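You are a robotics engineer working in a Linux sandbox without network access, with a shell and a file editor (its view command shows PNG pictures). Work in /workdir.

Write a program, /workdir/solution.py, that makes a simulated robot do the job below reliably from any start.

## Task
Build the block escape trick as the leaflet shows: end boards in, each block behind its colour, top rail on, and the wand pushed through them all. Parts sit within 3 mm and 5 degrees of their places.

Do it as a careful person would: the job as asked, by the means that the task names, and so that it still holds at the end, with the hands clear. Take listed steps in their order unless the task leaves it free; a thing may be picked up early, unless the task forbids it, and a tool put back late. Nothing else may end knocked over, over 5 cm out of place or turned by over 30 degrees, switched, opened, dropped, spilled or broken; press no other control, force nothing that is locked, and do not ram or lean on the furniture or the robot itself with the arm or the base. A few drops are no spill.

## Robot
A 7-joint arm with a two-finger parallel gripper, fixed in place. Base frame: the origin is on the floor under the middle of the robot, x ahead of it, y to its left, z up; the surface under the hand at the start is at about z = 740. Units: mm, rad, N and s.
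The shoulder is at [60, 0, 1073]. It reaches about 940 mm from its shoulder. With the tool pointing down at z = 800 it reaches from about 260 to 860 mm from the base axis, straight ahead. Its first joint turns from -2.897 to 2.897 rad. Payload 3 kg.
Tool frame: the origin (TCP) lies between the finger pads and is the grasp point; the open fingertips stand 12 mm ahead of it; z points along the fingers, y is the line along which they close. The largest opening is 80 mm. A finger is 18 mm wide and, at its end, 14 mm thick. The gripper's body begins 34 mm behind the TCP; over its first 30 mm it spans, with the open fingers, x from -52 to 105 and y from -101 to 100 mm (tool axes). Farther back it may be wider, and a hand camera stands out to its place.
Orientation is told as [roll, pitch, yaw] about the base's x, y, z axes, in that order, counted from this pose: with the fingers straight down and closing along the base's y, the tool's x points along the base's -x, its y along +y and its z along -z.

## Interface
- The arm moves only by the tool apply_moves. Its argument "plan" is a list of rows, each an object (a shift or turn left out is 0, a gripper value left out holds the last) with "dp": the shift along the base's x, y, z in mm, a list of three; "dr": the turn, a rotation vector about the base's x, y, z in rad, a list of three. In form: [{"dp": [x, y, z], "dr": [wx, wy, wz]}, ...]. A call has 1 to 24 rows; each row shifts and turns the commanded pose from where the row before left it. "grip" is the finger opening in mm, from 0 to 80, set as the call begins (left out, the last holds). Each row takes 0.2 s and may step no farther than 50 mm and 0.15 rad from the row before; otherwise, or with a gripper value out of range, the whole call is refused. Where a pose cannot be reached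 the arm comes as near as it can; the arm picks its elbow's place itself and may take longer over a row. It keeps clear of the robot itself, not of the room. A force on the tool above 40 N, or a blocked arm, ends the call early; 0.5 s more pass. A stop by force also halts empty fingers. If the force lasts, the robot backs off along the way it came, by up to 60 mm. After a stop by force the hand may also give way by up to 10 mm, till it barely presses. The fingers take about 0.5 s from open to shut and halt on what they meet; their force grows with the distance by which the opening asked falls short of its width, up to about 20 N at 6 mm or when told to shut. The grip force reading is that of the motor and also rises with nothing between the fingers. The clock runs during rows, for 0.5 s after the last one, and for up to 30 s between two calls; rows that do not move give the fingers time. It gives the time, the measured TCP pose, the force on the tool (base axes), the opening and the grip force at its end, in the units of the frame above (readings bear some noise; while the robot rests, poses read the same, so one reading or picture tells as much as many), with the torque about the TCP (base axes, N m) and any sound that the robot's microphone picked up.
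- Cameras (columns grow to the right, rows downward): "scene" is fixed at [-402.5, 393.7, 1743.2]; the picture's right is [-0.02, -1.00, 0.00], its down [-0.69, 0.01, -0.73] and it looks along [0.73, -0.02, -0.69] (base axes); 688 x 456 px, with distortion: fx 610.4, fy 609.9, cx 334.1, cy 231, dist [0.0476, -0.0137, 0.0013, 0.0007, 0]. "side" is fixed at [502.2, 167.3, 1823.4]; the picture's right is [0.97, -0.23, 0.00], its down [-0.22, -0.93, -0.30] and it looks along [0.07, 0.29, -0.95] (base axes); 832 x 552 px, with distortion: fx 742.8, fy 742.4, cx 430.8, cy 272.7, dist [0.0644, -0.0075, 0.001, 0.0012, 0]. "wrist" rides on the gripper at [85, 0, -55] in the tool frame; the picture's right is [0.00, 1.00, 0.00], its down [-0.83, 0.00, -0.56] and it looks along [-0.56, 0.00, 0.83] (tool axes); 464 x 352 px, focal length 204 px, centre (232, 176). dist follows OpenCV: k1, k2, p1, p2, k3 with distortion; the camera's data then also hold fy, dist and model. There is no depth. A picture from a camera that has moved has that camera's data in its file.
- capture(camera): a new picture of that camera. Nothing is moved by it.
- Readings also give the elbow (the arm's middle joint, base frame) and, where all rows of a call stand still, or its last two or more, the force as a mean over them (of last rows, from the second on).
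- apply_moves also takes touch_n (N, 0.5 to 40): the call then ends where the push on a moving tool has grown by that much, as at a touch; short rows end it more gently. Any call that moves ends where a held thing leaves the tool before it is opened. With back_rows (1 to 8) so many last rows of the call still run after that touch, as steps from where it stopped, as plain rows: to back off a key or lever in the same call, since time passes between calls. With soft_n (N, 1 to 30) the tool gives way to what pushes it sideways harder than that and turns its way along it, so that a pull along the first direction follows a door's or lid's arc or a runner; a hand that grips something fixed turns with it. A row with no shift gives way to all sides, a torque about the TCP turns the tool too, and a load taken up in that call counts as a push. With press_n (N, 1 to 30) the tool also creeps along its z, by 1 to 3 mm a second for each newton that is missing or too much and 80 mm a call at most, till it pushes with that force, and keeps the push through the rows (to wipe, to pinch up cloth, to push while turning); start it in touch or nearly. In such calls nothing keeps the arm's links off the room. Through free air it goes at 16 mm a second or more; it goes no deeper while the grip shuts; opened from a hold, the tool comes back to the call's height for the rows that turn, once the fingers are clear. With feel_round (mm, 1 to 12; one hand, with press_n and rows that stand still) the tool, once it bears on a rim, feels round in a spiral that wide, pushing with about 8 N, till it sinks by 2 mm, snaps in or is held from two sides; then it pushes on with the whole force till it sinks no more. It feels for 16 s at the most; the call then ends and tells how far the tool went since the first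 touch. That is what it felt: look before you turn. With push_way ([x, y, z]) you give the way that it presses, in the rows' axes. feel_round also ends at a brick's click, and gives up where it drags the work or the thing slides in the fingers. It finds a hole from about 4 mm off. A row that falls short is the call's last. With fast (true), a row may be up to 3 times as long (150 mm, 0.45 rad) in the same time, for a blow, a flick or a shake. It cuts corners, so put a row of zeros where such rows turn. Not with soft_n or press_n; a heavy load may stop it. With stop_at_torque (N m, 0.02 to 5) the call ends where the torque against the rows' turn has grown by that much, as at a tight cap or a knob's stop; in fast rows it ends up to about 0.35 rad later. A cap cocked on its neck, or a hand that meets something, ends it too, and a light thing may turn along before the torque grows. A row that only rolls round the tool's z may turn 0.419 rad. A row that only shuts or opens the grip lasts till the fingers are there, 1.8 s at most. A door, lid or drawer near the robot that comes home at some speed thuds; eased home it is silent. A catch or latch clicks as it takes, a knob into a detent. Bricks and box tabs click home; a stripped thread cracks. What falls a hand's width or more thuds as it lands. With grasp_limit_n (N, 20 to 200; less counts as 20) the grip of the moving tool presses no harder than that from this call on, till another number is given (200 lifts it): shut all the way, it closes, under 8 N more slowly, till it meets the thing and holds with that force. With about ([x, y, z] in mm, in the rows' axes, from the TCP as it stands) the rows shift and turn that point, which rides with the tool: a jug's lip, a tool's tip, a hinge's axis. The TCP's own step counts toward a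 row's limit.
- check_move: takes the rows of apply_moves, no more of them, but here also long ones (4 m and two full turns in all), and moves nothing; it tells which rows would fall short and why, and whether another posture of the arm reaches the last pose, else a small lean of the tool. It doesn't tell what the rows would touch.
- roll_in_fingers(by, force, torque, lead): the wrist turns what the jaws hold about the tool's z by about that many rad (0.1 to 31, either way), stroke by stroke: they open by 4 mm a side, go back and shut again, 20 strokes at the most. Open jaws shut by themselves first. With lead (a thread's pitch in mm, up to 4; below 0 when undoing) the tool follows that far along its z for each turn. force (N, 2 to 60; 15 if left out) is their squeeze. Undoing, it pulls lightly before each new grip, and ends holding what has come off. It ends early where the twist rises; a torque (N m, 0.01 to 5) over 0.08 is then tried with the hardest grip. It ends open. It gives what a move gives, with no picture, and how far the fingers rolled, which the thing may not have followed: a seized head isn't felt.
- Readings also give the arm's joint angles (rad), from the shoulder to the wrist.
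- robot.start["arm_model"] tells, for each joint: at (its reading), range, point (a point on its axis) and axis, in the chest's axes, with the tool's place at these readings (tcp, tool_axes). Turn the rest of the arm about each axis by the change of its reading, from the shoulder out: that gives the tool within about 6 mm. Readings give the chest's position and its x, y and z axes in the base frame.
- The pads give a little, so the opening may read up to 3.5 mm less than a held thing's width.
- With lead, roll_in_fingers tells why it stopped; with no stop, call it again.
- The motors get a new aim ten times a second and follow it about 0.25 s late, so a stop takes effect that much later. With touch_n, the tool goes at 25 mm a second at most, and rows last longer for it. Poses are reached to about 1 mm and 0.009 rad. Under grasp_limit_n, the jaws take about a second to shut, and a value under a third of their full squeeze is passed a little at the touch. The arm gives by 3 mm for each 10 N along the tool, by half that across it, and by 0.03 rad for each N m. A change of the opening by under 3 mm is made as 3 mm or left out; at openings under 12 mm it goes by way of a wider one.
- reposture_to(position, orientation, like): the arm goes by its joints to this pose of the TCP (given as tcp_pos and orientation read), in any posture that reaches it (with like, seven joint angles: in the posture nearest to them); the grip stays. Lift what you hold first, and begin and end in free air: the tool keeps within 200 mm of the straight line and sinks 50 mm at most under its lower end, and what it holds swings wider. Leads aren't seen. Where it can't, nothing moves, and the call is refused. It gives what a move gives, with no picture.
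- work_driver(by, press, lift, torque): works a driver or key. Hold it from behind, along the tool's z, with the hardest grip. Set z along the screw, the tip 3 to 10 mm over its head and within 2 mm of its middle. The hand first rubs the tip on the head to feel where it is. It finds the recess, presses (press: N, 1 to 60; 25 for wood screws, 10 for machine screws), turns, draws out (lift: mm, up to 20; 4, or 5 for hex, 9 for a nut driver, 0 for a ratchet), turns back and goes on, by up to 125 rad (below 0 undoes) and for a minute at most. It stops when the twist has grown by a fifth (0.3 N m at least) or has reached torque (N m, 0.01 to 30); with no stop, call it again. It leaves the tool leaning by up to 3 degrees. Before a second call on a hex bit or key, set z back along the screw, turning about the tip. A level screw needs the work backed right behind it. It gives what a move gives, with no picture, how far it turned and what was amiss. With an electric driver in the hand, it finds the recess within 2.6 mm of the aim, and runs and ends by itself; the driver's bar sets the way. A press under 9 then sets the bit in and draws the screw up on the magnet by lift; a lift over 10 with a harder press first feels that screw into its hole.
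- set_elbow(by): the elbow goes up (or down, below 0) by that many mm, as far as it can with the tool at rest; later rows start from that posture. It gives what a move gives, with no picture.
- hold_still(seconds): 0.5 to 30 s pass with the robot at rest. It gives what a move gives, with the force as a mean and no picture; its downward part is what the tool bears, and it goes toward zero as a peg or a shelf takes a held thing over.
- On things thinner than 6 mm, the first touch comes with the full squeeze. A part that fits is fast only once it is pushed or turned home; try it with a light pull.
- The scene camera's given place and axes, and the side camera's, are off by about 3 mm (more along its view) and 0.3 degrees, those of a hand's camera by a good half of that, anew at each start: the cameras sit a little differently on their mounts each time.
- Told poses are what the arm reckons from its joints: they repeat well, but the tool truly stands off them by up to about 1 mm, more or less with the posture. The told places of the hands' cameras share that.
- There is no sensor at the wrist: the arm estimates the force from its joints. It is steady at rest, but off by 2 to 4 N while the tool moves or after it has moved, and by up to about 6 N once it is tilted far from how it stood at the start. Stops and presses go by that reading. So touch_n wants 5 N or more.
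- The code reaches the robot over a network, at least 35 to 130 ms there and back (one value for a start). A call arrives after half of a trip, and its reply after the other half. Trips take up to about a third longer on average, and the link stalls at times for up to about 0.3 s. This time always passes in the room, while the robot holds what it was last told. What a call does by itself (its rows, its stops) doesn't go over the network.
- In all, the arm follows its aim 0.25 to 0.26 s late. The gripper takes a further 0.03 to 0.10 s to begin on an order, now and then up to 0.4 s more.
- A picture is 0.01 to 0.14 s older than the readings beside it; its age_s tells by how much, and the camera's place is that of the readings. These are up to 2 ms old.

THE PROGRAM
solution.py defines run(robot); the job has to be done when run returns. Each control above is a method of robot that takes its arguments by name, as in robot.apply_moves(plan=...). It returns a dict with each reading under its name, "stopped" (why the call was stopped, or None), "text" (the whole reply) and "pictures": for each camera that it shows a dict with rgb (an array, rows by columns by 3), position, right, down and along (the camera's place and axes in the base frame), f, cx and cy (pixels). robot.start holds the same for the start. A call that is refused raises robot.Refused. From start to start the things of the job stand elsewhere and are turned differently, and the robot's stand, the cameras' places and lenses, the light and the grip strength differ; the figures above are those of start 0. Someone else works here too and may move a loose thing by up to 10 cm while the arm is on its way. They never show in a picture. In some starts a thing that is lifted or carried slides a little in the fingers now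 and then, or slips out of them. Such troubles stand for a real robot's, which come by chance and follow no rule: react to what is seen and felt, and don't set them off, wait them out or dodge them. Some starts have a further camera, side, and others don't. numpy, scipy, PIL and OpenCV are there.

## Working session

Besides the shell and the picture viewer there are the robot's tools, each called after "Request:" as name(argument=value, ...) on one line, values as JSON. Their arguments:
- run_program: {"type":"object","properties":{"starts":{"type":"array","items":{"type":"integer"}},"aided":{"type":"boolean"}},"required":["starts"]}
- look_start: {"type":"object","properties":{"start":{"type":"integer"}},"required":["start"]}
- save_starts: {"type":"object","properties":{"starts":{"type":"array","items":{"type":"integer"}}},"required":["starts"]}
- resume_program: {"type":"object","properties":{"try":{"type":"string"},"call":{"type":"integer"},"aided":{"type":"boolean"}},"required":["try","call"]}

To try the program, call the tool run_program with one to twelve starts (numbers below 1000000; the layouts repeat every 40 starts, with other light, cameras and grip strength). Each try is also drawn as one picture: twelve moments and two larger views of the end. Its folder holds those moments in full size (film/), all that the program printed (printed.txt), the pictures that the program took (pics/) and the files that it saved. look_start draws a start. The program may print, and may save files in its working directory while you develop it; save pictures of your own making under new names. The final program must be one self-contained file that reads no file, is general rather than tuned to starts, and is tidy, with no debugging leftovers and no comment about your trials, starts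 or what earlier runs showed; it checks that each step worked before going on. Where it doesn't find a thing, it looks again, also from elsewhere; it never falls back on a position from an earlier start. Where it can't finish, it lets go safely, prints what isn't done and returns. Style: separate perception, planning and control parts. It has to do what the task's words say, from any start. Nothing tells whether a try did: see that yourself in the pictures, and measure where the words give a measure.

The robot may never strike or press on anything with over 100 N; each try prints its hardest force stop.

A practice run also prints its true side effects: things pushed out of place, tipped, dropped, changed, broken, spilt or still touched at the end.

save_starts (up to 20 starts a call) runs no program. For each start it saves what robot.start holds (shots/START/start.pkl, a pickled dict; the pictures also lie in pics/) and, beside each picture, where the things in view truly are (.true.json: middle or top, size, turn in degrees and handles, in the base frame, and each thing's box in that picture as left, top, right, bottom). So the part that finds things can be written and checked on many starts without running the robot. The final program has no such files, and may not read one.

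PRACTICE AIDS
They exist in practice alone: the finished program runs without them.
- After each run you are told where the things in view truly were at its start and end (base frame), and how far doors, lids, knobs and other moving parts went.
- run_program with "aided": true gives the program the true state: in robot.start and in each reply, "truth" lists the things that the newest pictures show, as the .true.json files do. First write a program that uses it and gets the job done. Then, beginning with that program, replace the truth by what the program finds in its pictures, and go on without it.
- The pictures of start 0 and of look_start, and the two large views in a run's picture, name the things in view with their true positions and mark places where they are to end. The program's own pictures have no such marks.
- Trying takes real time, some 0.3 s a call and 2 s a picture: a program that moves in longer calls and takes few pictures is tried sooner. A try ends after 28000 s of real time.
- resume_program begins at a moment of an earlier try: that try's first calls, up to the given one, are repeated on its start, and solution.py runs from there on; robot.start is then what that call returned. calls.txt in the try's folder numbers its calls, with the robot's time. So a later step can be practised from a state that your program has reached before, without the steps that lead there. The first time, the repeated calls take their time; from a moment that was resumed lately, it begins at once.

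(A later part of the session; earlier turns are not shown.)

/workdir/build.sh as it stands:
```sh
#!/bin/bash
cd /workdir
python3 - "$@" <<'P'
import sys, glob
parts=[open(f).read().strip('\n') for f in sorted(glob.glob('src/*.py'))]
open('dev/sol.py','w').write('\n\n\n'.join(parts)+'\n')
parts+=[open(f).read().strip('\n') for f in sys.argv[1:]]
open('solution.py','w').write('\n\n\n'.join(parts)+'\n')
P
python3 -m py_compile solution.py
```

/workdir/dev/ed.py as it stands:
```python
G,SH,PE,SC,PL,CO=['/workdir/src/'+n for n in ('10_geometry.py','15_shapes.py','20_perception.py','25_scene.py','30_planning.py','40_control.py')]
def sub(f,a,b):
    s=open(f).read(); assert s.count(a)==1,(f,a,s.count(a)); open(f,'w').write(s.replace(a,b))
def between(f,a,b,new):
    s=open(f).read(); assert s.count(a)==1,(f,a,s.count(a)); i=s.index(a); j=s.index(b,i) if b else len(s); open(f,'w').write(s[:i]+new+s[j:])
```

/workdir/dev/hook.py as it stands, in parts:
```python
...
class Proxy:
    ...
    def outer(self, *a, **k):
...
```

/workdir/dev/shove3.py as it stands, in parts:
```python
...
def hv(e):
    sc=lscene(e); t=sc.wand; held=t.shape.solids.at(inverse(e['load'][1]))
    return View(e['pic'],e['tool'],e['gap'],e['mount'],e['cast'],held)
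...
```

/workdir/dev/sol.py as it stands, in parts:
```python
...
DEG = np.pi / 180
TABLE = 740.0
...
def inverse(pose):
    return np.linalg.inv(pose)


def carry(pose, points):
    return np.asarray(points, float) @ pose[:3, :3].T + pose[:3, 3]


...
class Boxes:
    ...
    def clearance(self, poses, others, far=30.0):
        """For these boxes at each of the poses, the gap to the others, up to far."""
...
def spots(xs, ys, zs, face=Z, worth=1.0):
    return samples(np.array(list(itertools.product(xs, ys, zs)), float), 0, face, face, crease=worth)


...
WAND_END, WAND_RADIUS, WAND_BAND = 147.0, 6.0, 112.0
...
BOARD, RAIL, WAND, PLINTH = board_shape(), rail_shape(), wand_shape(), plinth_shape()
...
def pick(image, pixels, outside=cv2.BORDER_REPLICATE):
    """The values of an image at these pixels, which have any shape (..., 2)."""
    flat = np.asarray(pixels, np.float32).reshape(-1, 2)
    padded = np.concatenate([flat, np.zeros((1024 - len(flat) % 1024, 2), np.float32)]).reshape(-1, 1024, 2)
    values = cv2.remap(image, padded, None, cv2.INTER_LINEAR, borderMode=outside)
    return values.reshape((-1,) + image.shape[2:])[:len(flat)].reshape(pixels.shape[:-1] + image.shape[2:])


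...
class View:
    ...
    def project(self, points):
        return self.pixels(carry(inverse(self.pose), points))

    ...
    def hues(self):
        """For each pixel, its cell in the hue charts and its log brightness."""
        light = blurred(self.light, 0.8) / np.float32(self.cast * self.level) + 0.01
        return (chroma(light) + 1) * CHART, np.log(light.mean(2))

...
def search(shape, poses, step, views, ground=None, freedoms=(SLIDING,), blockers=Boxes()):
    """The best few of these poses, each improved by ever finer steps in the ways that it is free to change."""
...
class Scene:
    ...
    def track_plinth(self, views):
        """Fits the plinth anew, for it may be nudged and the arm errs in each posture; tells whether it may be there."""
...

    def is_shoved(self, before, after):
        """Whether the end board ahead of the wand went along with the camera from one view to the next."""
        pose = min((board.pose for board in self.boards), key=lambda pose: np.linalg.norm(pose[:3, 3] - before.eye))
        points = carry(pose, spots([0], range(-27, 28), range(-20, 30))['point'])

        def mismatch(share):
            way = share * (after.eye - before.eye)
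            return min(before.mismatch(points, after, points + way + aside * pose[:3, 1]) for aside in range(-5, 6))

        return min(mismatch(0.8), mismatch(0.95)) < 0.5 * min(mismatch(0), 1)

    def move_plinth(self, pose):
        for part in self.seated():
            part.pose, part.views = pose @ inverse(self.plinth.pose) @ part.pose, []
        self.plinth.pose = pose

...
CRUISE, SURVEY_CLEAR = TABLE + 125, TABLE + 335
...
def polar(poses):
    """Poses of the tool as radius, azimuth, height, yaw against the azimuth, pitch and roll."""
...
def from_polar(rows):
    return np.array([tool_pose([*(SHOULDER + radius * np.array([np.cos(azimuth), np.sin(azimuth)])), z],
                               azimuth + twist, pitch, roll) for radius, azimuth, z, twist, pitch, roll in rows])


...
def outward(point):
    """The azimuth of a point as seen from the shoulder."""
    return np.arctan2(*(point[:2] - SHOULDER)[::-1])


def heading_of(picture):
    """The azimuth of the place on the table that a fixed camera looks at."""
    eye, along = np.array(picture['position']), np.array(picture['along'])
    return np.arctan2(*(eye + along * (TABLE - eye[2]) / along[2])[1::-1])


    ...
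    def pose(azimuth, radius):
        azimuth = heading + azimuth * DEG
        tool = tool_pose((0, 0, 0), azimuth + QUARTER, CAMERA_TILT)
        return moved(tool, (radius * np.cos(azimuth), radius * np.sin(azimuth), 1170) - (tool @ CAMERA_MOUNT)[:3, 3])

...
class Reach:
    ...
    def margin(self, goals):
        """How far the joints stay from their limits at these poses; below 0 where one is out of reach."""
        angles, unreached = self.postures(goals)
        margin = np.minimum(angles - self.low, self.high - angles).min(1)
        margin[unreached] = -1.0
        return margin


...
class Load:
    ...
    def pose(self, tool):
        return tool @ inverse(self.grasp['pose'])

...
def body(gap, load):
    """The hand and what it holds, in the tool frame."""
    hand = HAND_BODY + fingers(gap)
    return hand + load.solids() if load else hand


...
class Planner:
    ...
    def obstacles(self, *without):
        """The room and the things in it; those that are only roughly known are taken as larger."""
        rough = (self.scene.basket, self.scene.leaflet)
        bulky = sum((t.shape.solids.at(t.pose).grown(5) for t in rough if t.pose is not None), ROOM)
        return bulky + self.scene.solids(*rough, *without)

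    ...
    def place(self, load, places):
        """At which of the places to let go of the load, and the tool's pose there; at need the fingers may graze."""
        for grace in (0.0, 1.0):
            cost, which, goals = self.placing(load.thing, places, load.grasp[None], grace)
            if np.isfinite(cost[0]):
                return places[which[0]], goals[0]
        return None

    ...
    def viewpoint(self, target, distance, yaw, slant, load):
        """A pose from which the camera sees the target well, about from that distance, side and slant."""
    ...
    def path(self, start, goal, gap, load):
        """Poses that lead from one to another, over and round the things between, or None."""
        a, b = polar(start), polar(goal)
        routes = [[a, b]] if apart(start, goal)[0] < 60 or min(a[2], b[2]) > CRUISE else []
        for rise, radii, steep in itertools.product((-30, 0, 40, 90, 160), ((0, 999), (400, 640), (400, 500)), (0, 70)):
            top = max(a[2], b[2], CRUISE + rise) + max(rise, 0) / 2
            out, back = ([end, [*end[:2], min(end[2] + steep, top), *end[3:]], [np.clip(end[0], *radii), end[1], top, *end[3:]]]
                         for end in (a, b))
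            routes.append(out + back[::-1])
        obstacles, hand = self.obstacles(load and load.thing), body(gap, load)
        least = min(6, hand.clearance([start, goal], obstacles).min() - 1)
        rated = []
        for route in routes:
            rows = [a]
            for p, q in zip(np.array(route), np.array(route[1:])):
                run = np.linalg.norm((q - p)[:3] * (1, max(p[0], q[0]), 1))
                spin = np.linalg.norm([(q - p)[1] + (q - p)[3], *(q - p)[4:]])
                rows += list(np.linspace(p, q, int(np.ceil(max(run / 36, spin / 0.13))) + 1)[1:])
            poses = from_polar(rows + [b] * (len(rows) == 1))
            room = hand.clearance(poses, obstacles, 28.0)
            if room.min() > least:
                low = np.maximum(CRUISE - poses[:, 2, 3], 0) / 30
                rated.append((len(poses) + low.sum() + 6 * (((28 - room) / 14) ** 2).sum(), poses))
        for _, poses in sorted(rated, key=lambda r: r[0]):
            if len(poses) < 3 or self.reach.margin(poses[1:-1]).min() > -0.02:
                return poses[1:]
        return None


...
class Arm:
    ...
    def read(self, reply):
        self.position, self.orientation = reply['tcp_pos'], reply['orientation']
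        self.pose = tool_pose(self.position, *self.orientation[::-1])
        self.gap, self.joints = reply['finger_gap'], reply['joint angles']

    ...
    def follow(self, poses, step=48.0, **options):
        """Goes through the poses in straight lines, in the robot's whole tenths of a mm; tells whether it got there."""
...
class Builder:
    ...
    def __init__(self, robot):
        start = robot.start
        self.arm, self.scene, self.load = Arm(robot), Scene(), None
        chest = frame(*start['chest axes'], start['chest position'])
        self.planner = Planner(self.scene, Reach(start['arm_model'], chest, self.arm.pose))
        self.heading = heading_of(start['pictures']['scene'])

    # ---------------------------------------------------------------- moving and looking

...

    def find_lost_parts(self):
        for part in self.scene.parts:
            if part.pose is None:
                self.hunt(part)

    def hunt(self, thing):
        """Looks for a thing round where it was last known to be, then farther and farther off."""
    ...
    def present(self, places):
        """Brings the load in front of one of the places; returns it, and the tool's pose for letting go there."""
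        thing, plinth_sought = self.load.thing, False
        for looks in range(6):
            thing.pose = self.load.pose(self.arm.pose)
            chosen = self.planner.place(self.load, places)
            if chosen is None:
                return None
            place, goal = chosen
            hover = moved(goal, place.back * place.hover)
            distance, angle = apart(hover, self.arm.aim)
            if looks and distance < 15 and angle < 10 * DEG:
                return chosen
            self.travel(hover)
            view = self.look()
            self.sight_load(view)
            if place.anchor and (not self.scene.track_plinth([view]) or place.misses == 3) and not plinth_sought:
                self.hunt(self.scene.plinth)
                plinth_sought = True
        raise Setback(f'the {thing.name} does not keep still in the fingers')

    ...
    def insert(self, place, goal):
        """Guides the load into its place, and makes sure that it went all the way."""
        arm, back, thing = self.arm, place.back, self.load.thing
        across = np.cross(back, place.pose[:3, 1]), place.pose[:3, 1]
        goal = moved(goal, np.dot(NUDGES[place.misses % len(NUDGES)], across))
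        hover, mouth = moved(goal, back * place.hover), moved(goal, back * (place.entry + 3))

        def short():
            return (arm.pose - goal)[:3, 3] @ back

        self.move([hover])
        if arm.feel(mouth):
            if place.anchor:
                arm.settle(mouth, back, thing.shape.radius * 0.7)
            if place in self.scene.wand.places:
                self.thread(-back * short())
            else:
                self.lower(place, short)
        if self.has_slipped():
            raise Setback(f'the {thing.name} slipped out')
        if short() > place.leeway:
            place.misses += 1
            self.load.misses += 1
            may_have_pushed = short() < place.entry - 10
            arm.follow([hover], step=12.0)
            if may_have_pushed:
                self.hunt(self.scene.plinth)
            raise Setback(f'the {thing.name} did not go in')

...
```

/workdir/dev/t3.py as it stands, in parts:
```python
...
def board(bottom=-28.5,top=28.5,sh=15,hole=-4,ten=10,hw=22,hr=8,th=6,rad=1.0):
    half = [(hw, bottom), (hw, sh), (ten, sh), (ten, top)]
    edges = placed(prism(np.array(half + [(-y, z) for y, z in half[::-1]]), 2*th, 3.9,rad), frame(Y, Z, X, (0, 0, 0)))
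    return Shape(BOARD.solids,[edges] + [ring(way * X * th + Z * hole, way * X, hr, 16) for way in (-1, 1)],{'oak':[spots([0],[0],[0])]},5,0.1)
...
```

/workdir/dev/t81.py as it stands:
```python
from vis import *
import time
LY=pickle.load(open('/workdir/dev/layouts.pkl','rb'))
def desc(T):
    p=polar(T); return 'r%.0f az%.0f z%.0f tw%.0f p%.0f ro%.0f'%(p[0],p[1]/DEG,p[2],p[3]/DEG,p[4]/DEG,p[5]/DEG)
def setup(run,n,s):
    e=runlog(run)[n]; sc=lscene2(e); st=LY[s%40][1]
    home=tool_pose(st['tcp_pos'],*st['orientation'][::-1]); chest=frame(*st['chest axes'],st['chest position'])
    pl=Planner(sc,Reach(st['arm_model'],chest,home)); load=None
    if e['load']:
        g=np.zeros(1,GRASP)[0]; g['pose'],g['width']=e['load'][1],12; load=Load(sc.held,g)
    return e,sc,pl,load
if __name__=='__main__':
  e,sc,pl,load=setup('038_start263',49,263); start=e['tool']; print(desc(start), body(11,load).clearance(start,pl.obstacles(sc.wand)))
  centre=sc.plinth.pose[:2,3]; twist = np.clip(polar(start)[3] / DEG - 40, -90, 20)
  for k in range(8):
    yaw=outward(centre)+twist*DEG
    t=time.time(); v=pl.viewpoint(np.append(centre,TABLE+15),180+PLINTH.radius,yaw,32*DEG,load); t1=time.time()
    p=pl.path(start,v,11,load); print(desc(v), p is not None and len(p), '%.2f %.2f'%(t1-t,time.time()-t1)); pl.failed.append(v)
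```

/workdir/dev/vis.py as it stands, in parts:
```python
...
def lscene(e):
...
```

```bash
cd /workdir/dev; cat > t82.py <<'E'
from t81 import *
e,sc,pl,load=setup('038_start263',49,263); start=e['tool']
centre=sc.plinth.pose[:2,3]; twist = np.clip(polar(start)[3] / DEG - 40, -90, 20)
v=pl.viewpoint(np.append(centre,TABLE+15),180+PLINTH.radius,outward(centre)+twist*DEG,32*DEG,load)
a,b=polar(start),polar(v); hand=body(11,load); obs=pl.obstacles(sc.wand)
for rise, radii, steep in itertools.product((-30, 0, 40), ((0, 999), (400, 640)), (0, 70)):
    top = max(a[2], b[2], CRUISE + rise) + max(rise, 0) / 2
    out, back = ([end, [*end[:2], min(end[2] + steep, top), *end[3:]], [np.clip(end[0], *radii), end[1], top, *end[3:]]] for end in (a, b))
    route=out+back[::-1]; rows=[a]
    for p, q in zip(np.array(route), np.array(route[1:])):
        run = np.linalg.norm((q - p)[:3] * (1, max(p[0], q[0]), 1)); spin = np.linalg.norm([(q - p)[1] + (q - p)[3], *(q - p)[4:]])
        rows += list(np.linspace(p, q, int(np.ceil(max(run / 36, spin / 0.13))) + 1)[1:])
    P=from_polar(rows); print(rise,radii,steep,hand.clearance(P,obs,28).round(0)[:7],pl.reach.margin(P)[:7])
E
python3 t82.py
```

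```text
-30 (0, 999) 0 [  6.  12.  27.  25.   4. -26.  -9.] [ 0.12  0.04 -0.03 -0.07 -0.07 -0.04  0.  ]
-30 (0, 999) 70 [  6.  12.  27.  25.   4. -26.  -9.] [ 0.12  0.04 -0.03 -0.07 -0.07 -0.04  0.  ]
-30 (400, 640) 0 [ 6. -7. 18. 28. 28. 28. 28.] [0.12 0.1  0.1  0.12 0.16 0.22 0.28]
-30 (400, 640) 70 [ 6. 12. 27. 28. 28. 28. 28.] [ 0.12  0.04 -0.03  0.01  0.07  0.14  0.21]
0 (0, 999) 0 [  6.  12.  27.  25.   4. -26.  -9.] [ 0.12  0.04 -0.03 -0.07 -0.07 -0.04  0.  ]
0 (0, 999) 70 [  6.  12.  27.  25.   4. -26.  -9.] [ 0.12  0.04 -0.03 -0.07 -0.07 -0.04  0.  ]
0 (400, 640) 0 [ 6. -7. 18. 28. 28. 28. 28.] [0.12 0.1  0.1  0.12 0.16 0.22 0.28]
0 (400, 640) 70 [ 6. 12. 27. 28. 28. 28. 28.] [ 0.12  0.04 -0.03  0.01  0.07  0.14  0.21]
40 (0, 999) 0 [  6.  12.  24.  25.  14. -18. -26.] [ 0.12  0.04 -0.02 -0.06 -0.07 -0.05 -0.02]
40 (0, 999) 70 [  6.  12.  27.  25.  11. -19. -26.] [ 0.12  0.04 -0.03 -0.06 -0.07 -0.05 -0.02]
40 (400, 640) 0 [ 6. -4. 15. 28. 28. 28. 28.] [0.12 0.09 0.08 0.1  0.13 0.17 0.23]
40 (400, 640) 70 [ 6. 12. 27. 28. 24. 28. 28.] [ 0.12  0.04 -0.03  0.01  0.07  0.14  0.21]
```

```bash
cd /workdir/dev; cat > e54.py <<'E'
from ed import *
sub(PL,"((0, 999), (400, 640), (400, 500)), (0, 70)):","((0, 999), (400, 640), (400, 500)), (0, 35, 70)):")
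between(SC,"    def is_shoved(self, before, after):","    def move_plinth",'''    def is_shoved(self, before, after):
        """Whether, from one view to the next, the wand's tip stayed in sight and the end board went along with it."""
        pose = min((board.pose for board in self.boards), key=lambda pose: np.linalg.norm(pose[:3, 3] - before.eye))
        points = carry(pose, spots([0], range(-27, 28), range(-20, 30))['point'])
        ahead = np.sign(carry(inverse(self.wand.pose), pose[:3, 3])[0])
        tip = after.project(carry(self.wand.pose, np.outer(WAND_BAND + np.arange(8, 29, 4), ahead * X)))
        darkening = (pick(before.hues()[1], tip) - pick(after.hues()[1], tip)).max()

        def mismatch(share):
            way = share * (after.eye - before.eye)
            return min(before.mismatch(points, after, points + way + aside * pose[:3, 1]) for aside in range(-5, 6))

        return darkening < 1.8 and min(mismatch(0.8), mismatch(0.95)) < 0.5 * min(mismatch(0), 1)

''')
sub(CO,"""        self.heading = heading_of(start['pictures']['scene'])
""","""        self.heading = heading_of(start['pictures']['scene'])
        self.plinth_in_doubt = False
""")
sub(CO,"""    def find_lost_parts(self):
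        for part""","""    def find_lost_parts(self):
        if self.plinth_in_doubt:
            self.hunt(self.scene.plinth)
            self.plinth_in_doubt = False
        for part""")
sub(CO,"(not self.scene.track_plinth([view]) or place.misses == 3) and not plinth_sought","not self.scene.track_plinth([view]) and not plinth_sought")
sub(CO,"""            may_have_pushed = short() < place.entry - 10
            arm.follow([hover], step=12.0)
            if may_have_pushed:
                self.hunt(self.scene.plinth)
""","""            self.plinth_in_doubt = short() < place.entry - 10 or place.misses == 3
            arm.follow([hover], step=12.0)
""")
E
python3 e54.py; cd ..; ./build.sh dev/hook.py; cd dev; python3 t81.py | head -4; cat > shove5.py <<'E'
from shove3 import *
for name,a,b,mv in S:
    sc=lscene(b); before,after=hv(a),hv(b)
    pose = min((board.pose for board in sc.boards), key=lambda pose: np.linalg.norm(pose[:3, 3] - before.eye))
    ahead = np.sign(carry(inverse(sc.wand.pose), pose[:3, 3])[0])
    tip = after.project(carry(sc.wand.pose, np.outer(WAND_BAND + np.arange(8, 29, 4), ahead * X)))
    d=(pick(before.hues()[1], tip) - pick(after.hues()[1], tip))
    r=sc.is_shoved(before,after)
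    if r or mv>2.5 or '263' in name: print(name,b['n'],mv.round(),r,d)
E
python3 shove5.py
```

```text
r288 az52 z784 tw-0 p-6 ro-20 [6.22]
r403 az42 z957 tw-31 p-10 ro0 13 0.10 0.10
r434 az39 z967 tw-29 p-0 ro0 15 0.08 0.05
r391 az46 z957 tw-45 p-10 ro0 15 0.07 0.09
020_start101 51 0.0 True [ 0.11  0.01  0.07  0.03 -0.28 -0.17]
020_start102 85 37.0 True [-0.02 -0.01  0.05  0.1   0.19  0.68]
020_start102 86 39.0 True [ 0.09  0.1   0.05 -0.05 -0.16 -0.24]
020_start102 87 39.0 True [0.01 0.05 0.04 0.1  0.17 0.13]
023_start155 55 0.0 True [0.53 0.53 0.53 0.55 0.61 0.6 ]
024_start148 61 0.0 True [ 0.23  0.3   0.29  0.32  0.23 -0.24]
038_start263 48 0.0 False [1.28 1.43 1.76 3.03 4.4  4.44]
038_start263 51 0.0 False [1.2  1.35 1.73 2.44 4.22 4.45]
038_start263 54 0.0 False [1.12 1.21 1.34 1.64 1.96 2.05]
038_start263 61 0.0 False [1.17 1.24 1.71 4.28 5.04 4.81]
038_start263 68 0.0 False [1.14 1.48 2.58 4.97 4.48 4.79]
```

```bash
cd /workdir; awk -F'[[s]' '$2>=320 && $2<=620' runs/038_start222/hook.txt | sed 's/  */ /g' | cut -c1-190 | head -50
```

```text
[324s c186 p44] plinth True [-0.1 -0.1 -0.5] [0. 0. 0.] q0.45 err [-0.5 -1. -0.3] 0.2
[324s c186 p44] track yellow block True [-0.2 0.4 0.5] [-0. -0. 0.8] q115/0.60 err [-0.8 0. -0. ] 0.2 SEAT [-0.1 0.6 0.3] [-0. -0. 1.]
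[324s c186 p44] track red block True [0.2 0.9 0.1] [-0. 0. -1.5] q112/0.53 err [ 0.2 -0.6 -0.4] -1.0 SEAT [ 0.5 0.2 -0. ] [-1.4 -2.1 -1.2]
[324s c186 p44] track green block True [-0.1 0.6 0.6] [ 0. -0. -0.9] q106/0.42 err [-0.7 -0.1 -0.5] 0.4 SEAT [-0.3 0.1 -0.2] [ 0. -0.1 0.2]
[324s c186 p44] track blue block True [-0.6 -0.1 -0.3] [-0. -0. -0.2] q117/0.46 err [-0.3 -1. -0.6] 0.2 SEAT [ 0.4 -0.2 -0.3] [-0. -0. -0.]
[324s c186 p44] track orange block True [0.4 0.2 0.7] [-0. 0. -1.1] q105/0.51 err [-0.8 -0.2 -0.7] 0.1 SEAT [ 0.2 -0.5 -0.3] [-0. -0. -0.1]
[324s c186 p44] track purple block True [-0.1 0.1 -0.1] [0. 0. 0.1] q100/0.52 err [-0. -0.6 -0.8] 0.2 SEAT [-0.1 -0.1 -0.5] [ 0. 0. -0.]
[324s c186 p44] track end board True [-0.6 0.3 0.2] [0. 0. 0.4] q35/0.23 err [-0.6 0.4 0.1] 0.2 SEAT [-0.2 0.8 0.4] [-0. -0.1 -0.1]
[324s c186 p44] track end board True [ 0.3 -0.2 0.1] [ 0.1 -0.2 -0.2] q39/0.26 err [-0.1 -1.2 -0.3] 0.7 SEAT [-0.3 0.5 0.1] [ 0.1 -0.2 0.5]
[332s c188 p45] track top rail True [0.8 3.4 0.5] [ 0. -0. 1.4] q91/0.53 err [-1.4 0. -0. ] 0.1 
[339s c191 p45] SEIZE top rail w40 gap46 at [109.4 1.8 7.7] r839 tw-77 p-10 ro13 read 38.6 off [ 0.2 -0. 0.1] [ 0. -0.1 -0. ]
[341s c193 p45] STOP stopped in row 3: the held thing left the tool; the commanded pose is now the measured one [] [813.5, 371.5, 813.9] [1.6, -2.1, 0.1] 0.0 [0.738, 1.297, -0.552, 0.84, 0.5
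[342s c194 p45] SETBACK in move : the arm was stopped on its way 
[346s c197 p45] HUNT top rail
[351s c201 p47] plinth True [-0.1 -0.3 -0.2] [-0. 0. -0.] q0.47 err [-0.7 -1.2 -0.5] 0.2
[351s c201 p47] locate top rail True [891.8 295.8 761.2] q182/0.47 err [ 1.8 0.8 -0.8] 1.5
[363s c203 p48] track top rail True [-0. 0.4 0. ] [-0.1 -0.1 -0.3] q82/0.48 err [ 1.5 0.5 -0.7] 1.2 
[399s c209 p48] touch [ 5.7 -0.1 -6.2] [ 0.1 0.1 -0.3] [1.6, -2.1, 0.7]
[401s c210 p48] EASE {} [-18.7 7.3 -0.2] 
[402s c211 p48] REBASE [-2.6 -0.6 2. ] [ 0. -0.3 0.1]
[402s c211 p48] HUNT top rail
[413s c216 p50] plinth True [-0.2 0.6 0.5] [ 0. -0. -0.] q0.34 err [-0.6 -0.6 -0. ] 0.2
[413s c216 p50] locate top rail True [876.4 302. 761.5] q243/0.60 err [ 0.4 0. -0.5] 0.3
[425s c218 p51] track top rail True [-0.2 -1.2 0. ] [-5.4 -0.1 -0. ] q125/0.61 err [-0.6 -0.6 -0.6] 0.3 
[431s c220 p52] track top rail True [-0. 0.1 -0. ] [-0. -0.1 -0.1] q107/0.63 err [-0.6 -0.5 -0.7] 0.2 
[470s c223 p53] track wand True [-0.6 -0.4 0.3] [-0. -0.1 -0.2] q35/0.33 err [ 0.1 -0.8 -0.3] 0.2 
[501s c226 p53] SEIZE wand w12 gap18 at [110. 0. 7.5] r795 tw107 p-0 ro0 read 10.5 off [ 0.5 0. -0.5] [0. 0. 0.]
[530s c230 p54] held wand True [ 0.1 0.2 -0.1] [ 0. 0.2 -0.1] q34/0.39 err [-0.5 -0.9 -0.1] 0.4
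[535s c233 p54] touch [-0.1 -0.9 -3. ] [ 0.1 0.2 -0.1] [-1.2, -0.2, 0.8]
[535s c233 p54] INSERT r531 tw134 p-0 ro-0 spare end [ 0.1 -1. -0.1] [-0.1 0.2 0.1] touch [-1.2, -0.2, 0.8]
[547s c238 p55] track top rail True [-0. 0. 0.2] [ 0.1 0. -0. ] q96/0.56 err [-0.6 -0.5 -0.5] 0.2 
[553s c241 p55] SEIZE top rail w40 gap54 at [-109.4 -1.5 7.7] r833 tw-77 p-10 ro12 read 38.3 off [-0.9 0. 0.2] [-0. -0.1 -0. ]
[560s c244 p55] STOP stopped in row 13: the held thing left the tool; the commanded pose is now the measured one [] [814.4, 186.7, 864.9] [0.8, 1.3, -1.0] 0.0 [0.522, 0.977, -0.487, 1.223, 0
[561s c245 p55] SETBACK in move : the arm was stopped on its way 
[564s c247 p55] HUNT top rail
[569s c251 p57] plinth True [-0. 0.3 0. ] [-0. -0. 0.] q0.35 err [-0.4 -0.4 0. ] 0.2
[569s c251 p57] locate top rail True [927.2 250.1 759.3] q203/0.54 err [-0.8 -0.9 0.3] -0.4
[581s c253 p58] track top rail True [ 0.2 0. -0.2] [-0. 0.1 0.1] q98/0.57 err [-0.9 -1. 0.1] -0.3 
[584s c255 p59] track top rail True [-0.2 0.1 -0.8] [0. 0.2 0. ] q89/0.53 err [-0.6 -0.9 -0.7] -0.3 
[586s c257 p60] track top rail True [-0.1 0.2 -0.1] [-0. 0.1 0. ] q95/0.55 err [-0.4 -1. -0.8] -0.3 
[592s c260 p60] SEIZE top rail w39 gap53 at [120. -0.6 8. ] r799 tw31 p0 ro-4 read 37.5 off [-0.3 -0. -0.2] [-0. 0.2 0. ]
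[598s c264 p61] held top rail True [-0.2 0.2 -0.1] [ 0.1 -0.3 -0.1] q20/0.45 err [-0.8 -1.1 1.3] -0.1
[598s c264 p61] plinth True [ 0.1 -0.4 -0.1] [ 0. -0. -0.] q0.31 err [-0.5 -0.7 -0.1] 0.2
[603s c267 p61] touch [ 0.1 -0.4 -2.9] [ 0.1 -0.3 0.2] [1.1, -1.0, 2.5]
[603s c267 p61] INSERT r694 tw125 p-0 ro-4 mouth [-0.1 0.1 -0. ] [0.1 0. 0.2] -> [-0.1 0.1 -0. ] [0.1 0. 0.2] n0 end [0. 0.6 1. ] [ 0.1 0.3 -0.2] touch [1.1, -1.0, 2.5]
[606s c270 p62] plinth True [-0.2 0.3 -0.1] [ 0. -0. -0.] q0.23 err [-0.4 -0.4 -0.2] 0.2
[606s c270 p62] track top rail True [-0.4 0.2 -0.1] [-0. 0.1 -0.2] q54/0.34 err [-0.7 -0. -0.6] -0.0 SEAT [-0.4 0.2 -0.1] [-0. 0.1 -0.2]
[609s c272 p63] track wand True [ 0.4 -0.2 -0.1] [-0. -0. 0.1] q81/0.36 err [-0.8 -0.8 0.3] -0.6 
[613s c275 p63] SEIZE wand w12 gap26 at [-60. 0. 7.5] r660 tw145 p0 ro-0 read 10.5 off [-0.1 0. -0.2] [0. 0.3 0. ]
```

```bash
cd /workdir; cat > dev/railstat.py <<'E'
import glob,re
for d in sorted(glob.glob('/workdir/runs/0[23]*')):
    try: L=open(d+'/hook.txt').read().split('\n')
    except: continue
    nslip=sum('held thing left' in l or 'slipped out' in l for l in L)
    for i,l in enumerate(L):
        if 'SEIZE top rail' in l:
            nxt=[m for m in L[i+1:] if re.search('INSERT|held thing left|slipped out|SEIZE',m)][:1]
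            m=re.search(r'at \[\s*(\S+)\s+(\S+)\s+(\S+)\s*\] (r\d+ tw\S+ p\S+ ro\S+)',l)
            slip=nxt and ('left' in nxt[0] or 'slipped' in nxt[0])
            if abs(float(m.group(1)))>100 or slip: print(d.split('/')[-1],m.group(1),m.group(3),m.group(4),'SLIP' if slip else '', 'all slips',nslip)
E
python3 dev/railstat.py
```

```text
020_start102 109.4 7.7 r841 tw-76 p-10 ro13  all slips 2
020_start104 64. 6.5 r785 tw-73 p-0 ro-1 SLIP all slips 3
021_start102 109.4 7.7 r841 tw-77 p-10 ro13 SLIP all slips 1
021_start102 121.4 7.6 r840 tw-77 p-10 ro14  all slips 1
026_start160 108. 7.8 r832 tw-73 p-0 ro13  all slips 0
027_start182 109.4 7.7 r840 tw-76 p-10 ro13  all slips 5
027_start184 50. 6.5 r789 tw-72 p-0 ro0 SLIP all slips 2
028_start198 50. 6.5 r790 tw-72 p-0 ro0 SLIP all slips 2
037_start200 108. 7.8 r832 tw-73 p-0 ro13  all slips 2
038_start222 109.4 7.7 r839 tw-77 p-10 ro13 SLIP all slips 2
038_start222 -109.4 7.7 r833 tw-77 p-10 ro12 SLIP all slips 2
038_start222 120. 8. r799 tw31 p0 ro-4  all slips 2
```

Request:
run_program(starts=[263,224,225,226,227,268,229,230,231,232,233,234], aided=true)

```text
start 263: the program ran to its end; ended at 470 s after 272 calls; force stops 0; side effects: none; picture: runs/039_start263/film.png
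truly, at the start (base frame, mm): weighted plinth middle [406.0, 429.0, 755.0], turned -130.0 degrees; green block middle [244.0, 702.0, 762.0], turned -44.0 degrees; red block middle [239.0, 601.0, 762.0], turned -42.0 degrees; yellow block middle [193.0, 744.0, 762.0], turned -123.0 degrees; purple block middle [152.0, 695.0, 762.0], turned -39.0 degrees; orange block middle [285.0, 671.0, 762.0], turned 163.0 degrees; blue block middle [203.0, 653.0, 762.0], turned 51.0 degrees; end board middle [255.0, 780.0, 774.0], turned -39.0 degrees; end board middle [317.0, 729.0, 774.0], turned -39.0 degrees; top rail middle [730.0, 390.0, 762.0], turned -45.0 degrees; black wand middle [694.0, 355.0, 762.0], turned -45.0 degrees; block tray middle [245.0, 704.0, 746.0], turned -39.0 degrees
truly, at the end (base frame, mm): weighted plinth middle [406.0, 429.0, 755.0], turned -130.0 degrees; green block middle [464.0, 498.0, 781.0], turned -130.0 degrees; red block middle [441.0, 470.0, 781.0], turned -130.0 degrees; yellow block middle [417.0, 442.0, 781.0], turned -130.0 degrees; purple block middle [395.0, 415.0, 781.0], turned -130.0 degrees; orange block middle [372.0, 387.0, 781.0], turned -130.0 degrees; blue block middle [349.0, 360.0, 781.0], turned 50.0 degrees; end board middle [331.0, 339.0, 786.0], turned 50.0 degrees; end board middle [481.0, 519.0, 786.0], turned -130.0 degrees; top rail middle [407.0, 430.0, 807.0], turned 50.0 degrees; black wand middle [406.0, 428.0, 780.0], turned 50.0 degrees; block escape leaflet middle [614.0, 727.0, 873.0], turned -43.0 degrees; wand tray middle [714.0, 375.0, 751.0], turned -45.0 degrees; block tray middle [245.0, 704.0, 746.0], turned -39.0 degrees

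start 224: the program ran to its end; ended at 412 s after 223 calls; force stops 0; side effects: none; picture: runs/039_start224/film.png
truly, at the start (base frame, mm): weighted plinth middle [544.0, 330.0, 755.0], turned -58.0 degrees; green block middle [315.0, 623.0, 762.0], turned -47.0 degrees; red block middle [341.0, 528.0, 762.0], turned -49.0 degrees; yellow block middle [266.0, 667.0, 762.0], turned -126.0 degrees; purple block middle [223.0, 619.0, 762.0], turned -42.0 degrees; orange block middle [364.0, 579.0, 762.0], turned 48.0 degrees; blue block middle [272.0, 575.0, 762.0], turned 48.0 degrees; end board middle [330.0, 699.0, 774.0], turned -42.0 degrees; end board middle [389.0, 646.0, 774.0], turned -42.0 degrees; top rail middle [800.0, 320.0, 762.0], turned -45.0 degrees; black wand middle [765.0, 284.0, 762.0], turned -45.0 degrees
truly, at the end (base frame, mm): weighted plinth middle [544.0, 330.0, 755.0], turned -58.0 degrees; green block middle [496.0, 406.0, 781.0], turned -58.0 degrees; red block middle [515.0, 376.0, 781.0], turned -58.0 degrees; yellow block middle [535.0, 345.0, 781.0], turned 122.0 degrees; purple block middle [554.0, 315.0, 781.0], turned -58.0 degrees; orange block middle [573.0, 284.0, 781.0], turned -58.0 degrees; blue block middle [592.0, 255.0, 781.0], turned -58.0 degrees; end board middle [607.0, 231.0, 786.0], turned -58.0 degrees; end board middle [482.0, 430.0, 786.0], turned -58.0 degrees; top rail middle [544.0, 331.0, 807.0], turned -58.0 degrees; black wand middle [545.0, 330.0, 780.0], turned 122.0 degrees; block tray middle [316.0, 624.0, 746.0], turned -42.0 degrees; block escape leaflet middle [682.0, 654.0, 873.0], turned -45.0 degrees; wand tray middle [784.0, 304.0, 751.0], turned -45.0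 degrees

start 225: the program ran to its end; ended at 384 s after 205 calls; force stops 0; side effects: none; picture: runs/039_start225/film.png
truly, at the start (base frame, mm): weighted plinth middle [544.0, -2.0, 755.0], turned 80.0 degrees; green block middle [627.0, 338.0, 762.0], turned -98.0 degrees; red block middle [560.0, 262.0, 762.0], turned -59.0 degrees; yellow block middle [630.0, 404.0, 762.0], turned -177.0 degrees; purple block middle [566.0, 407.0, 762.0], turned -93.0 degrees; orange block middle [624.0, 272.0, 762.0], turned -3.0 degrees; blue block middle [563.0, 341.0, 762.0], turned -3.0 degrees; end board middle [696.0, 375.0, 774.0], turned -93.0 degrees; end board middle [692.0, 295.0, 774.0], turned -93.0 degrees; top rail middle [745.0, -190.0, 762.0], turned -90.0 degrees; black wand middle [695.0, -190.0, 762.0], turned -90.0 degrees
truly, at the end (base frame, mm): weighted plinth middle [544.0, -2.0, 755.0], turned 80.0 degrees; green block middle [530.0, -90.0, 781.0], turned -100.0 degrees; red block middle [536.0, -55.0, 781.0], turned -100.0 degrees; yellow block middle [542.0, -19.0, 781.0], turned 80.0 degrees; purple block middle [548.0, 16.0, 781.0], turned -100.0 degrees; orange block middle [554.0, 51.0, 781.0], turned -100.0 degrees; blue block middle [559.0, 86.0, 781.0], turned -100.0 degrees; end board middle [525.0, -118.0, 786.0], turned -100.0 degrees; end board middle [564.0, 114.0, 786.0], turned -100.0 degrees; top rail middle [545.0, -1.0, 807.0], turned -100.0 degrees; black wand middle [544.0, -2.0, 780.0], turned 80.0 degrees; block tray middle [629.0, 338.0, 746.0], turned -93.0 degrees; block escape leaflet middle [896.0, 134.0, 873.0], turned -90.0 degrees; wand tray middle [723.0, -190.0, 751.0],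 turned -90.0 degrees

start 226: the program ran to its end; ended at 383 s after 209 calls; force stops 0; side effects: none; picture: runs/039_start226/film.png
truly, at the start (base frame, mm): weighted plinth middle [476.0, 445.0, 755.0], turned -127.0 degrees; green block middle [344.0, 665.0, 762.0], turned -48.0 degrees; red block middle [349.0, 573.0, 762.0], turned -37.0 degrees; yellow block middle [296.0, 710.0, 762.0], turned -127.0 degrees; purple block middle [252.0, 663.0, 762.0], turned -43.0 degrees; orange block middle [393.0, 620.0, 762.0], turned 47.0 degrees; blue block middle [298.0, 629.0, 762.0], turned -113.0 degrees; end board middle [360.0, 741.0, 774.0], turned -43.0 degrees; end board middle [419.0, 687.0, 774.0], turned -43.0 degrees; top rail middle [861.0, 329.0, 762.0], turned -43.0 degrees; black wand middle [827.0, 292.0, 762.0], turned -43.0 degrees
truly, at the end (base frame, mm): weighted plinth middle [476.0, 445.0, 755.0], turned -127.0 degrees; green block middle [531.0, 517.0, 781.0], turned -127.0 degrees; red block middle [509.0, 488.0, 781.0], turned -127.0 degrees; yellow block middle [487.0, 459.0, 781.0], turned -127.0 degrees; purple block middle [464.0, 430.0, 781.0], turned -127.0 degrees; orange block middle [443.0, 402.0, 781.0], turned 53.0 degrees; blue block middle [421.0, 373.0, 781.0], turned -127.0 degrees; end board middle [547.0, 539.0, 786.0], turned -127.0 degrees; end board middle [405.0, 352.0, 786.0], turned -127.0 degrees; top rail middle [477.0, 445.0, 807.0], turned 53.0 degrees; black wand middle [476.0, 445.0, 780.0], turned 53.0 degrees; block escape leaflet middle [668.0, 701.0, 873.0], turned -51.0 degrees; block tray middle [346.0, 666.0, 746.0], turned -43.0 degrees; wand tray middle [846.0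, 313.0, 751.0], turned -43.0 degrees

start 227: the program ran to its end; ended at 419 s after 225 calls; force stops 0; side effects: none; picture: runs/039_start227/film.png
truly, at the start (base frame, mm): weighted plinth middle [524.0, -76.0, 755.0], turned -126.0 degrees; green block middle [637.0, 205.0, 762.0], turned -100.0 degrees; red block middle [567.0, 146.0, 762.0], turned -89.0 degrees; yellow block middle [643.0, 271.0, 762.0], turned -179.0 degrees; purple block middle [579.0, 277.0, 762.0], turned -95.0 degrees; orange block middle [631.0, 139.0, 762.0], turned -5.0 degrees; blue block middle [573.0, 211.0, 762.0], turned -5.0 degrees; end board middle [707.0, 239.0, 774.0], turned -95.0 degrees; end board middle [700.0, 159.0, 774.0], turned -95.0 degrees; top rail middle [742.0, -340.0, 762.0], turned -90.0 degrees; black wand middle [692.0, -340.0, 762.0], turned -90.0 degrees
truly, at the end (base frame, mm): weighted plinth middle [524.0, -76.0, 755.0], turned -126.0 degrees; green block middle [578.0, -3.0, 781.0], turned -126.0 degrees; red block middle [556.0, -33.0, 781.0], turned -126.0 degrees; yellow block middle [535.0, -61.0, 781.0], turned -126.0 degrees; purple block middle [514.0, -91.0, 781.0], turned -126.0 degrees; orange block middle [493.0, -119.0, 781.0], turned 54.0 degrees; blue block middle [472.0, -148.0, 781.0], turned -127.0 degrees; end board middle [594.0, 19.0, 786.0], turned -126.0 degrees; end board middle [455.0, -170.0, 786.0], turned -126.0 degrees; top rail middle [524.0, -76.0, 807.0], turned 54.0 degrees; black wand middle [525.0, -75.0, 780.0], turned -126.0 degrees; block tray middle [639.0, 205.0, 746.0], turned -95.0 degrees; block escape leaflet middle [894.0, 10.0, 873.0], turned -89.0 degrees; wand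 tray middle [720.0, -340.0, 751.0], turned -90.0 degrees; red t-shirt middle [644.0, 476.0, 790.0], its own corners (two of the hem, then the upper outer ends) [[601.0, 378.0, 746.0], [619.0, 410.0, 745.0], [684.0, 380.0, 774.0], [669.0, 380.0, 748.0]], the middle of its top edge [666.0, 534.0, 823.0], 12% lying open; washing basket middle [650.0, 480.0, 782.0], turned 180.0 degrees

start 268: the program ran to its end; ended at 439 s after 249 calls; force stops 0; side effects: none; picture: runs/039_start268/film.png
truly, at the start (base frame, mm): weighted plinth middle [554.0, 111.0, 755.0], turned 24.0 degrees; green block middle [619.0, 351.0, 762.0], turned -99.0 degrees; red block middle [551.0, 289.0, 762.0], turned -88.0 degrees; yellow block middle [623.0, 417.0, 762.0], turned -178.0 degrees; purple block middle [559.0, 421.0, 762.0], turned -94.0 degrees; orange block middle [610.0, 270.0, 762.0], turned -128.0 degrees; blue block middle [541.0, 341.0, 762.0], turned -65.0 degrees; end board middle [688.0, 387.0, 774.0], turned -94.0 degrees; end board middle [683.0, 307.0, 774.0], turned -94.0 degrees; top rail middle [742.0, -190.0, 762.0], turned -90.0 degrees; black wand middle [692.0, -190.0, 762.0], turned -90.0 degrees; wand tray middle [720.0, -190.0, 751.0], turned -90.0 degrees
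truly, at the end (base frame, mm): weighted plinth middle [555.0, 111.0, 755.0], turned 24.0 degrees; green block middle [473.0, 74.0, 781.0], turned -156.0 degrees; red block middle [505.0, 89.0, 781.0], turned -156.0 degrees; yellow block middle [538.0, 104.0, 781.0], turned -155.0 degrees; purple block middle [571.0, 118.0, 781.0], turned -156.0 degrees; orange block middle [604.0, 133.0, 781.0], turned -156.0 degrees; blue block middle [636.0, 148.0, 781.0], turned -156.0 degrees; end board middle [662.0, 159.0, 786.0], turned -156.0 degrees; end board middle [447.0, 62.0, 786.0], turned -156.0 degrees; top rail middle [555.0, 111.0, 807.0], turned 24.0 degrees; black wand middle [555.0, 110.0, 780.0], turned -156.0 degrees; block escape leaflet middle [895.0, 130.0, 873.0], turned -90.0 degrees; block tray middle [619.0, 350.0, 746.0], turned -93.0 degrees; wand tray middle [720.0, -190.0, 751.0], turned -90.0 degrees

start 229: the program ran to its end; ended at 368 s after 205 calls; force stops 0; side effects: none; picture: runs/039_start229/film.png
truly, at the start (base frame, mm): weighted plinth middle [507.0, 413.0, 755.0], turned -63.0 degrees; green block middle [314.0, 716.0, 762.0], turned -62.0 degrees; red block middle [295.0, 626.0, 762.0], turned -51.0 degrees; yellow block middle [278.0, 772.0, 762.0], turned -141.0 degrees; purple block middle [224.0, 737.0, 762.0], turned -57.0 degrees; orange block middle [351.0, 671.0, 762.0], turned -151.0 degrees; blue block middle [260.0, 681.0, 762.0], turned 33.0 degrees; end board middle [349.0, 786.0, 774.0], turned -57.0 degrees; end board middle [392.0, 718.0, 774.0], turned -57.0 degrees; top rail middle [751.0, 445.0, 762.0], turned -45.0 degrees; black wand middle [716.0, 410.0, 762.0], turned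 -45.0 degrees
truly, at the end (base frame, mm): weighted plinth middle [507.0, 413.0, 755.0], turned -63.0 degrees; green block middle [466.0, 494.0, 781.0], turned -63.0 degrees; red block middle [483.0, 461.0, 781.0], turned -63.0 degrees; yellow block middle [500.0, 429.0, 781.0], turned -63.0 degrees; purple block middle [516.0, 398.0, 781.0], turned -63.0 degrees; orange block middle [533.0, 365.0, 781.0], turned 117.0 degrees; blue block middle [549.0, 333.0, 781.0], turned -63.0 degrees; end board middle [454.0, 518.0, 786.0], turned -63.0 degrees; end board middle [561.0, 309.0, 786.0], turned -63.0 degrees; top rail middle [508.0, 414.0, 807.0], turned -63.0 degrees; black wand middle [507.0, 414.0, 780.0], turned -63.0 degrees; block tray middle [315.0, 717.0, 746.0], turned -57.0 degrees; block escape leaflet middle [662.0, 749.0, 873.0], turned -44.0 degrees; wand tray middle [738.0, 432.0, 751.0], turned -45.0 degrees

start 230: the program ran to its end; ended at 384 s after 207 calls; force stops 0; side effects: none; picture: runs/039_start230/film.png
truly, at the start (base frame, mm): weighted plinth middle [496.0, 306.0, 755.0], turned -85.0 degrees; green block middle [362.0, 589.0, 762.0], turned -51.0 degrees; red block middle [363.0, 497.0, 762.0], turned -40.0 degrees; yellow block middle [329.0, 626.0, 762.0], turned -31.0 degrees; purple block middle [271.0, 592.0, 762.0], turned -46.0 degrees; orange block middle [409.0, 542.0, 762.0], turned 44.0 degrees; blue block middle [317.0, 544.0, 762.0], turned 44.0 degrees; end board middle [383.0, 665.0, 774.0], turned -46.0 degrees; end board middle [438.0, 607.0, 774.0], turned -46.0 degrees; top rail middle [836.0, 284.0, 762.0], turned -45.0 degrees; black wand middle [800.0, 249.0, 762.0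], turned -45.0 degrees
truly, at the end (base frame, mm): weighted plinth middle [496.0, 306.0, 755.0], turned -85.0 degrees; green block middle [489.0, 396.0, 781.0], turned -85.0 degrees; red block middle [492.0, 360.0, 781.0], turned -86.0 degrees; yellow block middle [495.0, 324.0, 781.0], turned -86.0 degrees; purple block middle [497.0, 289.0, 781.0], turned -85.0 degrees; orange block middle [500.0, 253.0, 781.0], turned 95.0 degrees; blue block middle [503.0, 217.0, 781.0], turned 95.0 degrees; end board middle [486.0, 423.0, 786.0], turned -85.0 degrees; end board middle [505.0, 190.0, 786.0], turned -85.0 degrees; top rail middle [496.0, 307.0, 807.0], turned 94.0 degrees; black wand middle [496.0, 307.0, 780.0], turned 94.0 degrees; block tray middle [364.0, 591.0, 746.0], turned -46.0 degrees; block escape leaflet middle [707.0, 626.0, 873.0], turned -46.0 degrees; wand tray middle [820.0, 269.0, 751.0], turned -45.0 degrees

start 231: the program ran to its end; ended at 436 s after 247 calls; force stops 0; side effects: none; picture: runs/039_start231/film.png
truly, at the start (base frame, mm): weighted plinth middle [554.0, 4.0, 755.0], turned 75.0 degrees; green block middle [617.0, 334.0, 762.0], turned -96.0 degrees; red block middle [553.0, 268.0, 762.0], turned -85.0 degrees; yellow block middle [618.0, 400.0, 762.0], turned -175.0 degrees; purple block middle [554.0, 400.0, 762.0], turned -91.0 degrees; orange block middle [628.0, 282.0, 762.0], turned -116.0 degrees; blue block middle [553.0, 334.0, 762.0], turned -1.0 degrees; end board middle [685.0, 373.0, 774.0], turned -91.0 degrees; end board middle [684.0, 293.0, 774.0], turned -91.0 degrees; top rail middle [742.0, -190.0, 762.0], turned -90.0 degrees; black wand middle [692.0, -190.0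, 762.0], turned -90.0 degrees; wand tray middle [720.0, -190.0, 751.0], turned -90.0 degrees
truly, at the end (base frame, mm): weighted plinth middle [553.0, 4.0, 755.0], turned 75.0 degrees; green block middle [529.0, -83.0, 781.0], turned -105.0 degrees; red block middle [539.0, -48.0, 781.0], turned -105.0 degrees; yellow block middle [548.0, -14.0, 781.0], turned 75.0 degrees; purple block middle [557.0, 21.0, 781.0], turned -105.0 degrees; orange block middle [567.0, 56.0, 781.0], turned -105.0 degrees; blue block middle [576.0, 90.0, 781.0], turned -105.0 degrees; end board middle [522.0, -109.0, 786.0], turned -105.0 degrees; end board middle [584.0, 117.0, 786.0], turned -105.0 degrees; top rail middle [553.0, 4.0, 807.0], turned -105.0 degrees; black wand middle [553.0, 3.0, 780.0], turned -105.0 degrees; block tray middle [619.0, 334.0, 746.0], turned -91.0 degrees; block escape leaflet middle [895.0, 130.0, 873.0], turned -90.0 degrees; wand tray middle [720.0, -190.0, 751.0], turned -90.0 degrees

start 232: the program ran to its end; ended at 368 s after 208 calls; force stops 0; side effects: none; picture: runs/039_start232/film.png
truly, at the start (base frame, mm): weighted plinth middle [528.0, 317.0, 755.0], turned 138.0 degrees; green block middle [348.0, 583.0, 762.0], turned -58.0 degrees; red block middle [336.0, 492.0, 762.0], turned -47.0 degrees; yellow block middle [309.0, 636.0, 762.0], turned -137.0 degrees; purple block middle [258.0, 598.0, 762.0], turned -53.0 degrees; orange block middle [388.0, 530.0, 762.0], turned 37.0 degrees; blue block middle [297.0, 545.0, 762.0], turned 37.0 degrees; end board middle [378.0, 655.0, 774.0], turned -53.0 degrees; end board middle [426.0, 591.0, 774.0], turned -53.0 degrees; top rail middle [836.0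, 284.0, 762.0], turned -45.0 degrees; black wand middle [800.0, 249.0, 762.0], turned -45.0 degrees
truly, at the end (base frame, mm): weighted plinth middle [528.0, 317.0, 755.0], turned 138.0 degrees; green block middle [595.0, 257.0, 781.0], turned -42.0 degrees; red block middle [568.0, 281.0, 781.0], turned -42.0 degrees; yellow block middle [541.0, 305.0, 781.0], turned 139.0 degrees; purple block middle [514.0, 329.0, 781.0], turned -42.0 degrees; orange block middle [487.0, 352.0, 781.0], turned -42.0 degrees; blue block middle [461.0, 377.0, 781.0], turned -42.0 degrees; end board middle [440.0, 395.0, 786.0], turned -42.0 degrees; end board middle [616.0, 239.0, 786.0], turned -41.0 degrees; top rail middle [528.0, 316.0, 807.0], turned -42.0 degrees; black wand middle [528.0, 317.0, 780.0], turned -42.0 degrees; block tray middle [350.0, 584.0, 746.0], turned -53.0 degrees; block escape leaflet middle [724.0, 614.0, 873.0], turned -44.0 degrees; wand tray middle [820.0, 269.0, 751.0], turned -45.0 degrees; red t-shirt middle [189.0, 792.0, 790.0], its own corners (two of the hem, then the upper outer ends) [[229.0, 692.0, 746.0], [219.0, 728.0, 745.0], [286.0, 752.0, 774.0], [276.0, 742.0, 748.0]], the middle of its top edge [164.0, 849.0, 823.0], 12% lying open

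start 233: the program ran to its end; ended at 383 s after 204 calls; force stops 0; side effects: none; picture: runs/039_start233/film.png
truly, at the start (base frame, mm): weighted plinth middle [528.0, -63.0, 755.0], turned -99.0 degrees; green block middle [621.0, 373.0, 762.0], turned 14.0 degrees; red block middle [574.0, 287.0, 762.0], turned -78.0 degrees; yellow block middle [623.0, 426.0, 762.0], turned -168.0 degrees; purple block middle [541.0, 417.0, 762.0], turned 102.0 degrees; orange block middle [641.0, 283.0, 762.0], turned 145.0 degrees; blue block middle [567.0, 353.0, 762.0], turned 6.0 degrees; end board middle [692.0, 407.0, 774.0], turned -84.0 degrees; end board middle [701.0, 328.0, 774.0], turned -84.0 degrees; top rail middle [738.0, -211.0, 762.0], turned -90.0 degrees; black wand middle [688.0, -211.0, 762.0], turned -90.0 degrees; wand tray middle [716.0, -211.0, 751.0], turned -90.0 degrees
truly, at the end (base frame, mm): weighted plinth middle [528.0, -63.0, 755.0], turned -99.0 degrees; green block middle [543.0, 26.0, 781.0], turned -99.0 degrees; red block middle [537.0, -9.0, 781.0], turned -99.0 degrees; yellow block middle [531.0, -45.0, 781.0], turned 81.0 degrees; purple block middle [525.0, -80.0, 781.0], turned 81.0 degrees; orange block middle [520.0, -115.0, 781.0], turned 81.0 degrees; blue block middle [514.0, -151.0, 781.0], turned -99.0 degrees; end board middle [548.0, 54.0, 786.0], turned -99.0 degrees; end board middle [510.0, -178.0, 786.0], turned -99.0 degrees; top rail middle [529.0, -62.0, 807.0], turned -99.0 degrees; black wand middle [528.0, -63.0, 780.0], turned 81.0 degrees; block tray middle [632.0, 360.0, 746.0], turned -84.0 degrees; block escape leaflet middle [895.0, 130.0, 873.0], turned -90.0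 degrees; wand tray middle [716.0, -211.0, 751.0], turned -90.0 degrees

start 234: the program ran to its end; ended at 388 s after 211 calls; force stops 0; side effects: none; picture: runs/039_start234/film.png
truly, at the start (base frame, mm): weighted plinth middle [518.0, -170.0, 755.0], turned 118.0 degrees; green block middle [640.0, 134.0, 762.0], turned -92.0 degrees; red block middle [579.0, 65.0, 762.0], turned -81.0 degrees; yellow block middle [636.0, 200.0, 762.0], turned -171.0 degrees; purple block middle [572.0, 197.0, 762.0], turned -87.0 degrees; orange block middle [643.0, 68.0, 762.0], turned 3.0 degrees; blue block middle [576.0, 131.0, 762.0], turned 3.0 degrees; end board middle [704.0, 178.0, 774.0], turned -87.0 degrees; end board middle [709.0, 98.0, 774.0], turned -87.0 degrees; top rail middle [741.0, -414.0, 762.0], turned -87.0 degrees; black wand middle [691.0, -416.0, 762.0], turned -87.0 degrees
truly, at the end (base frame, mm): weighted plinth middle [516.0, -167.0, 755.0], turned 118.0 degrees; green block middle [559.0, -247.0, 781.0], turned -61.0 degrees; red block middle [542.0, -215.0, 781.0], turned -61.0 degrees; yellow block middle [525.0, -183.0, 781.0], turned 118.0 degrees; purple block middle [508.0, -152.0, 781.0], turned -62.0 degrees; orange block middle [491.0, -120.0, 781.0], turned -62.0 degrees; blue block middle [474.0, -88.0, 781.0], turned -62.0 degrees; end board middle [461.0, -64.0, 786.0], turned -62.0 degrees; end board middle [572.0, -271.0, 786.0], turned -62.0 degrees; top rail middle [517.0, -168.0, 807.0], turned -62.0 degrees; black wand middle [516.0, -168.0, 780.0], turned -62.0 degrees; block tray middle [642.0, 135.0, 746.0], turned -87.0 degrees; block escape leaflet middle [899.0, -22.0, 873.0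], turned -91.0 degrees
```

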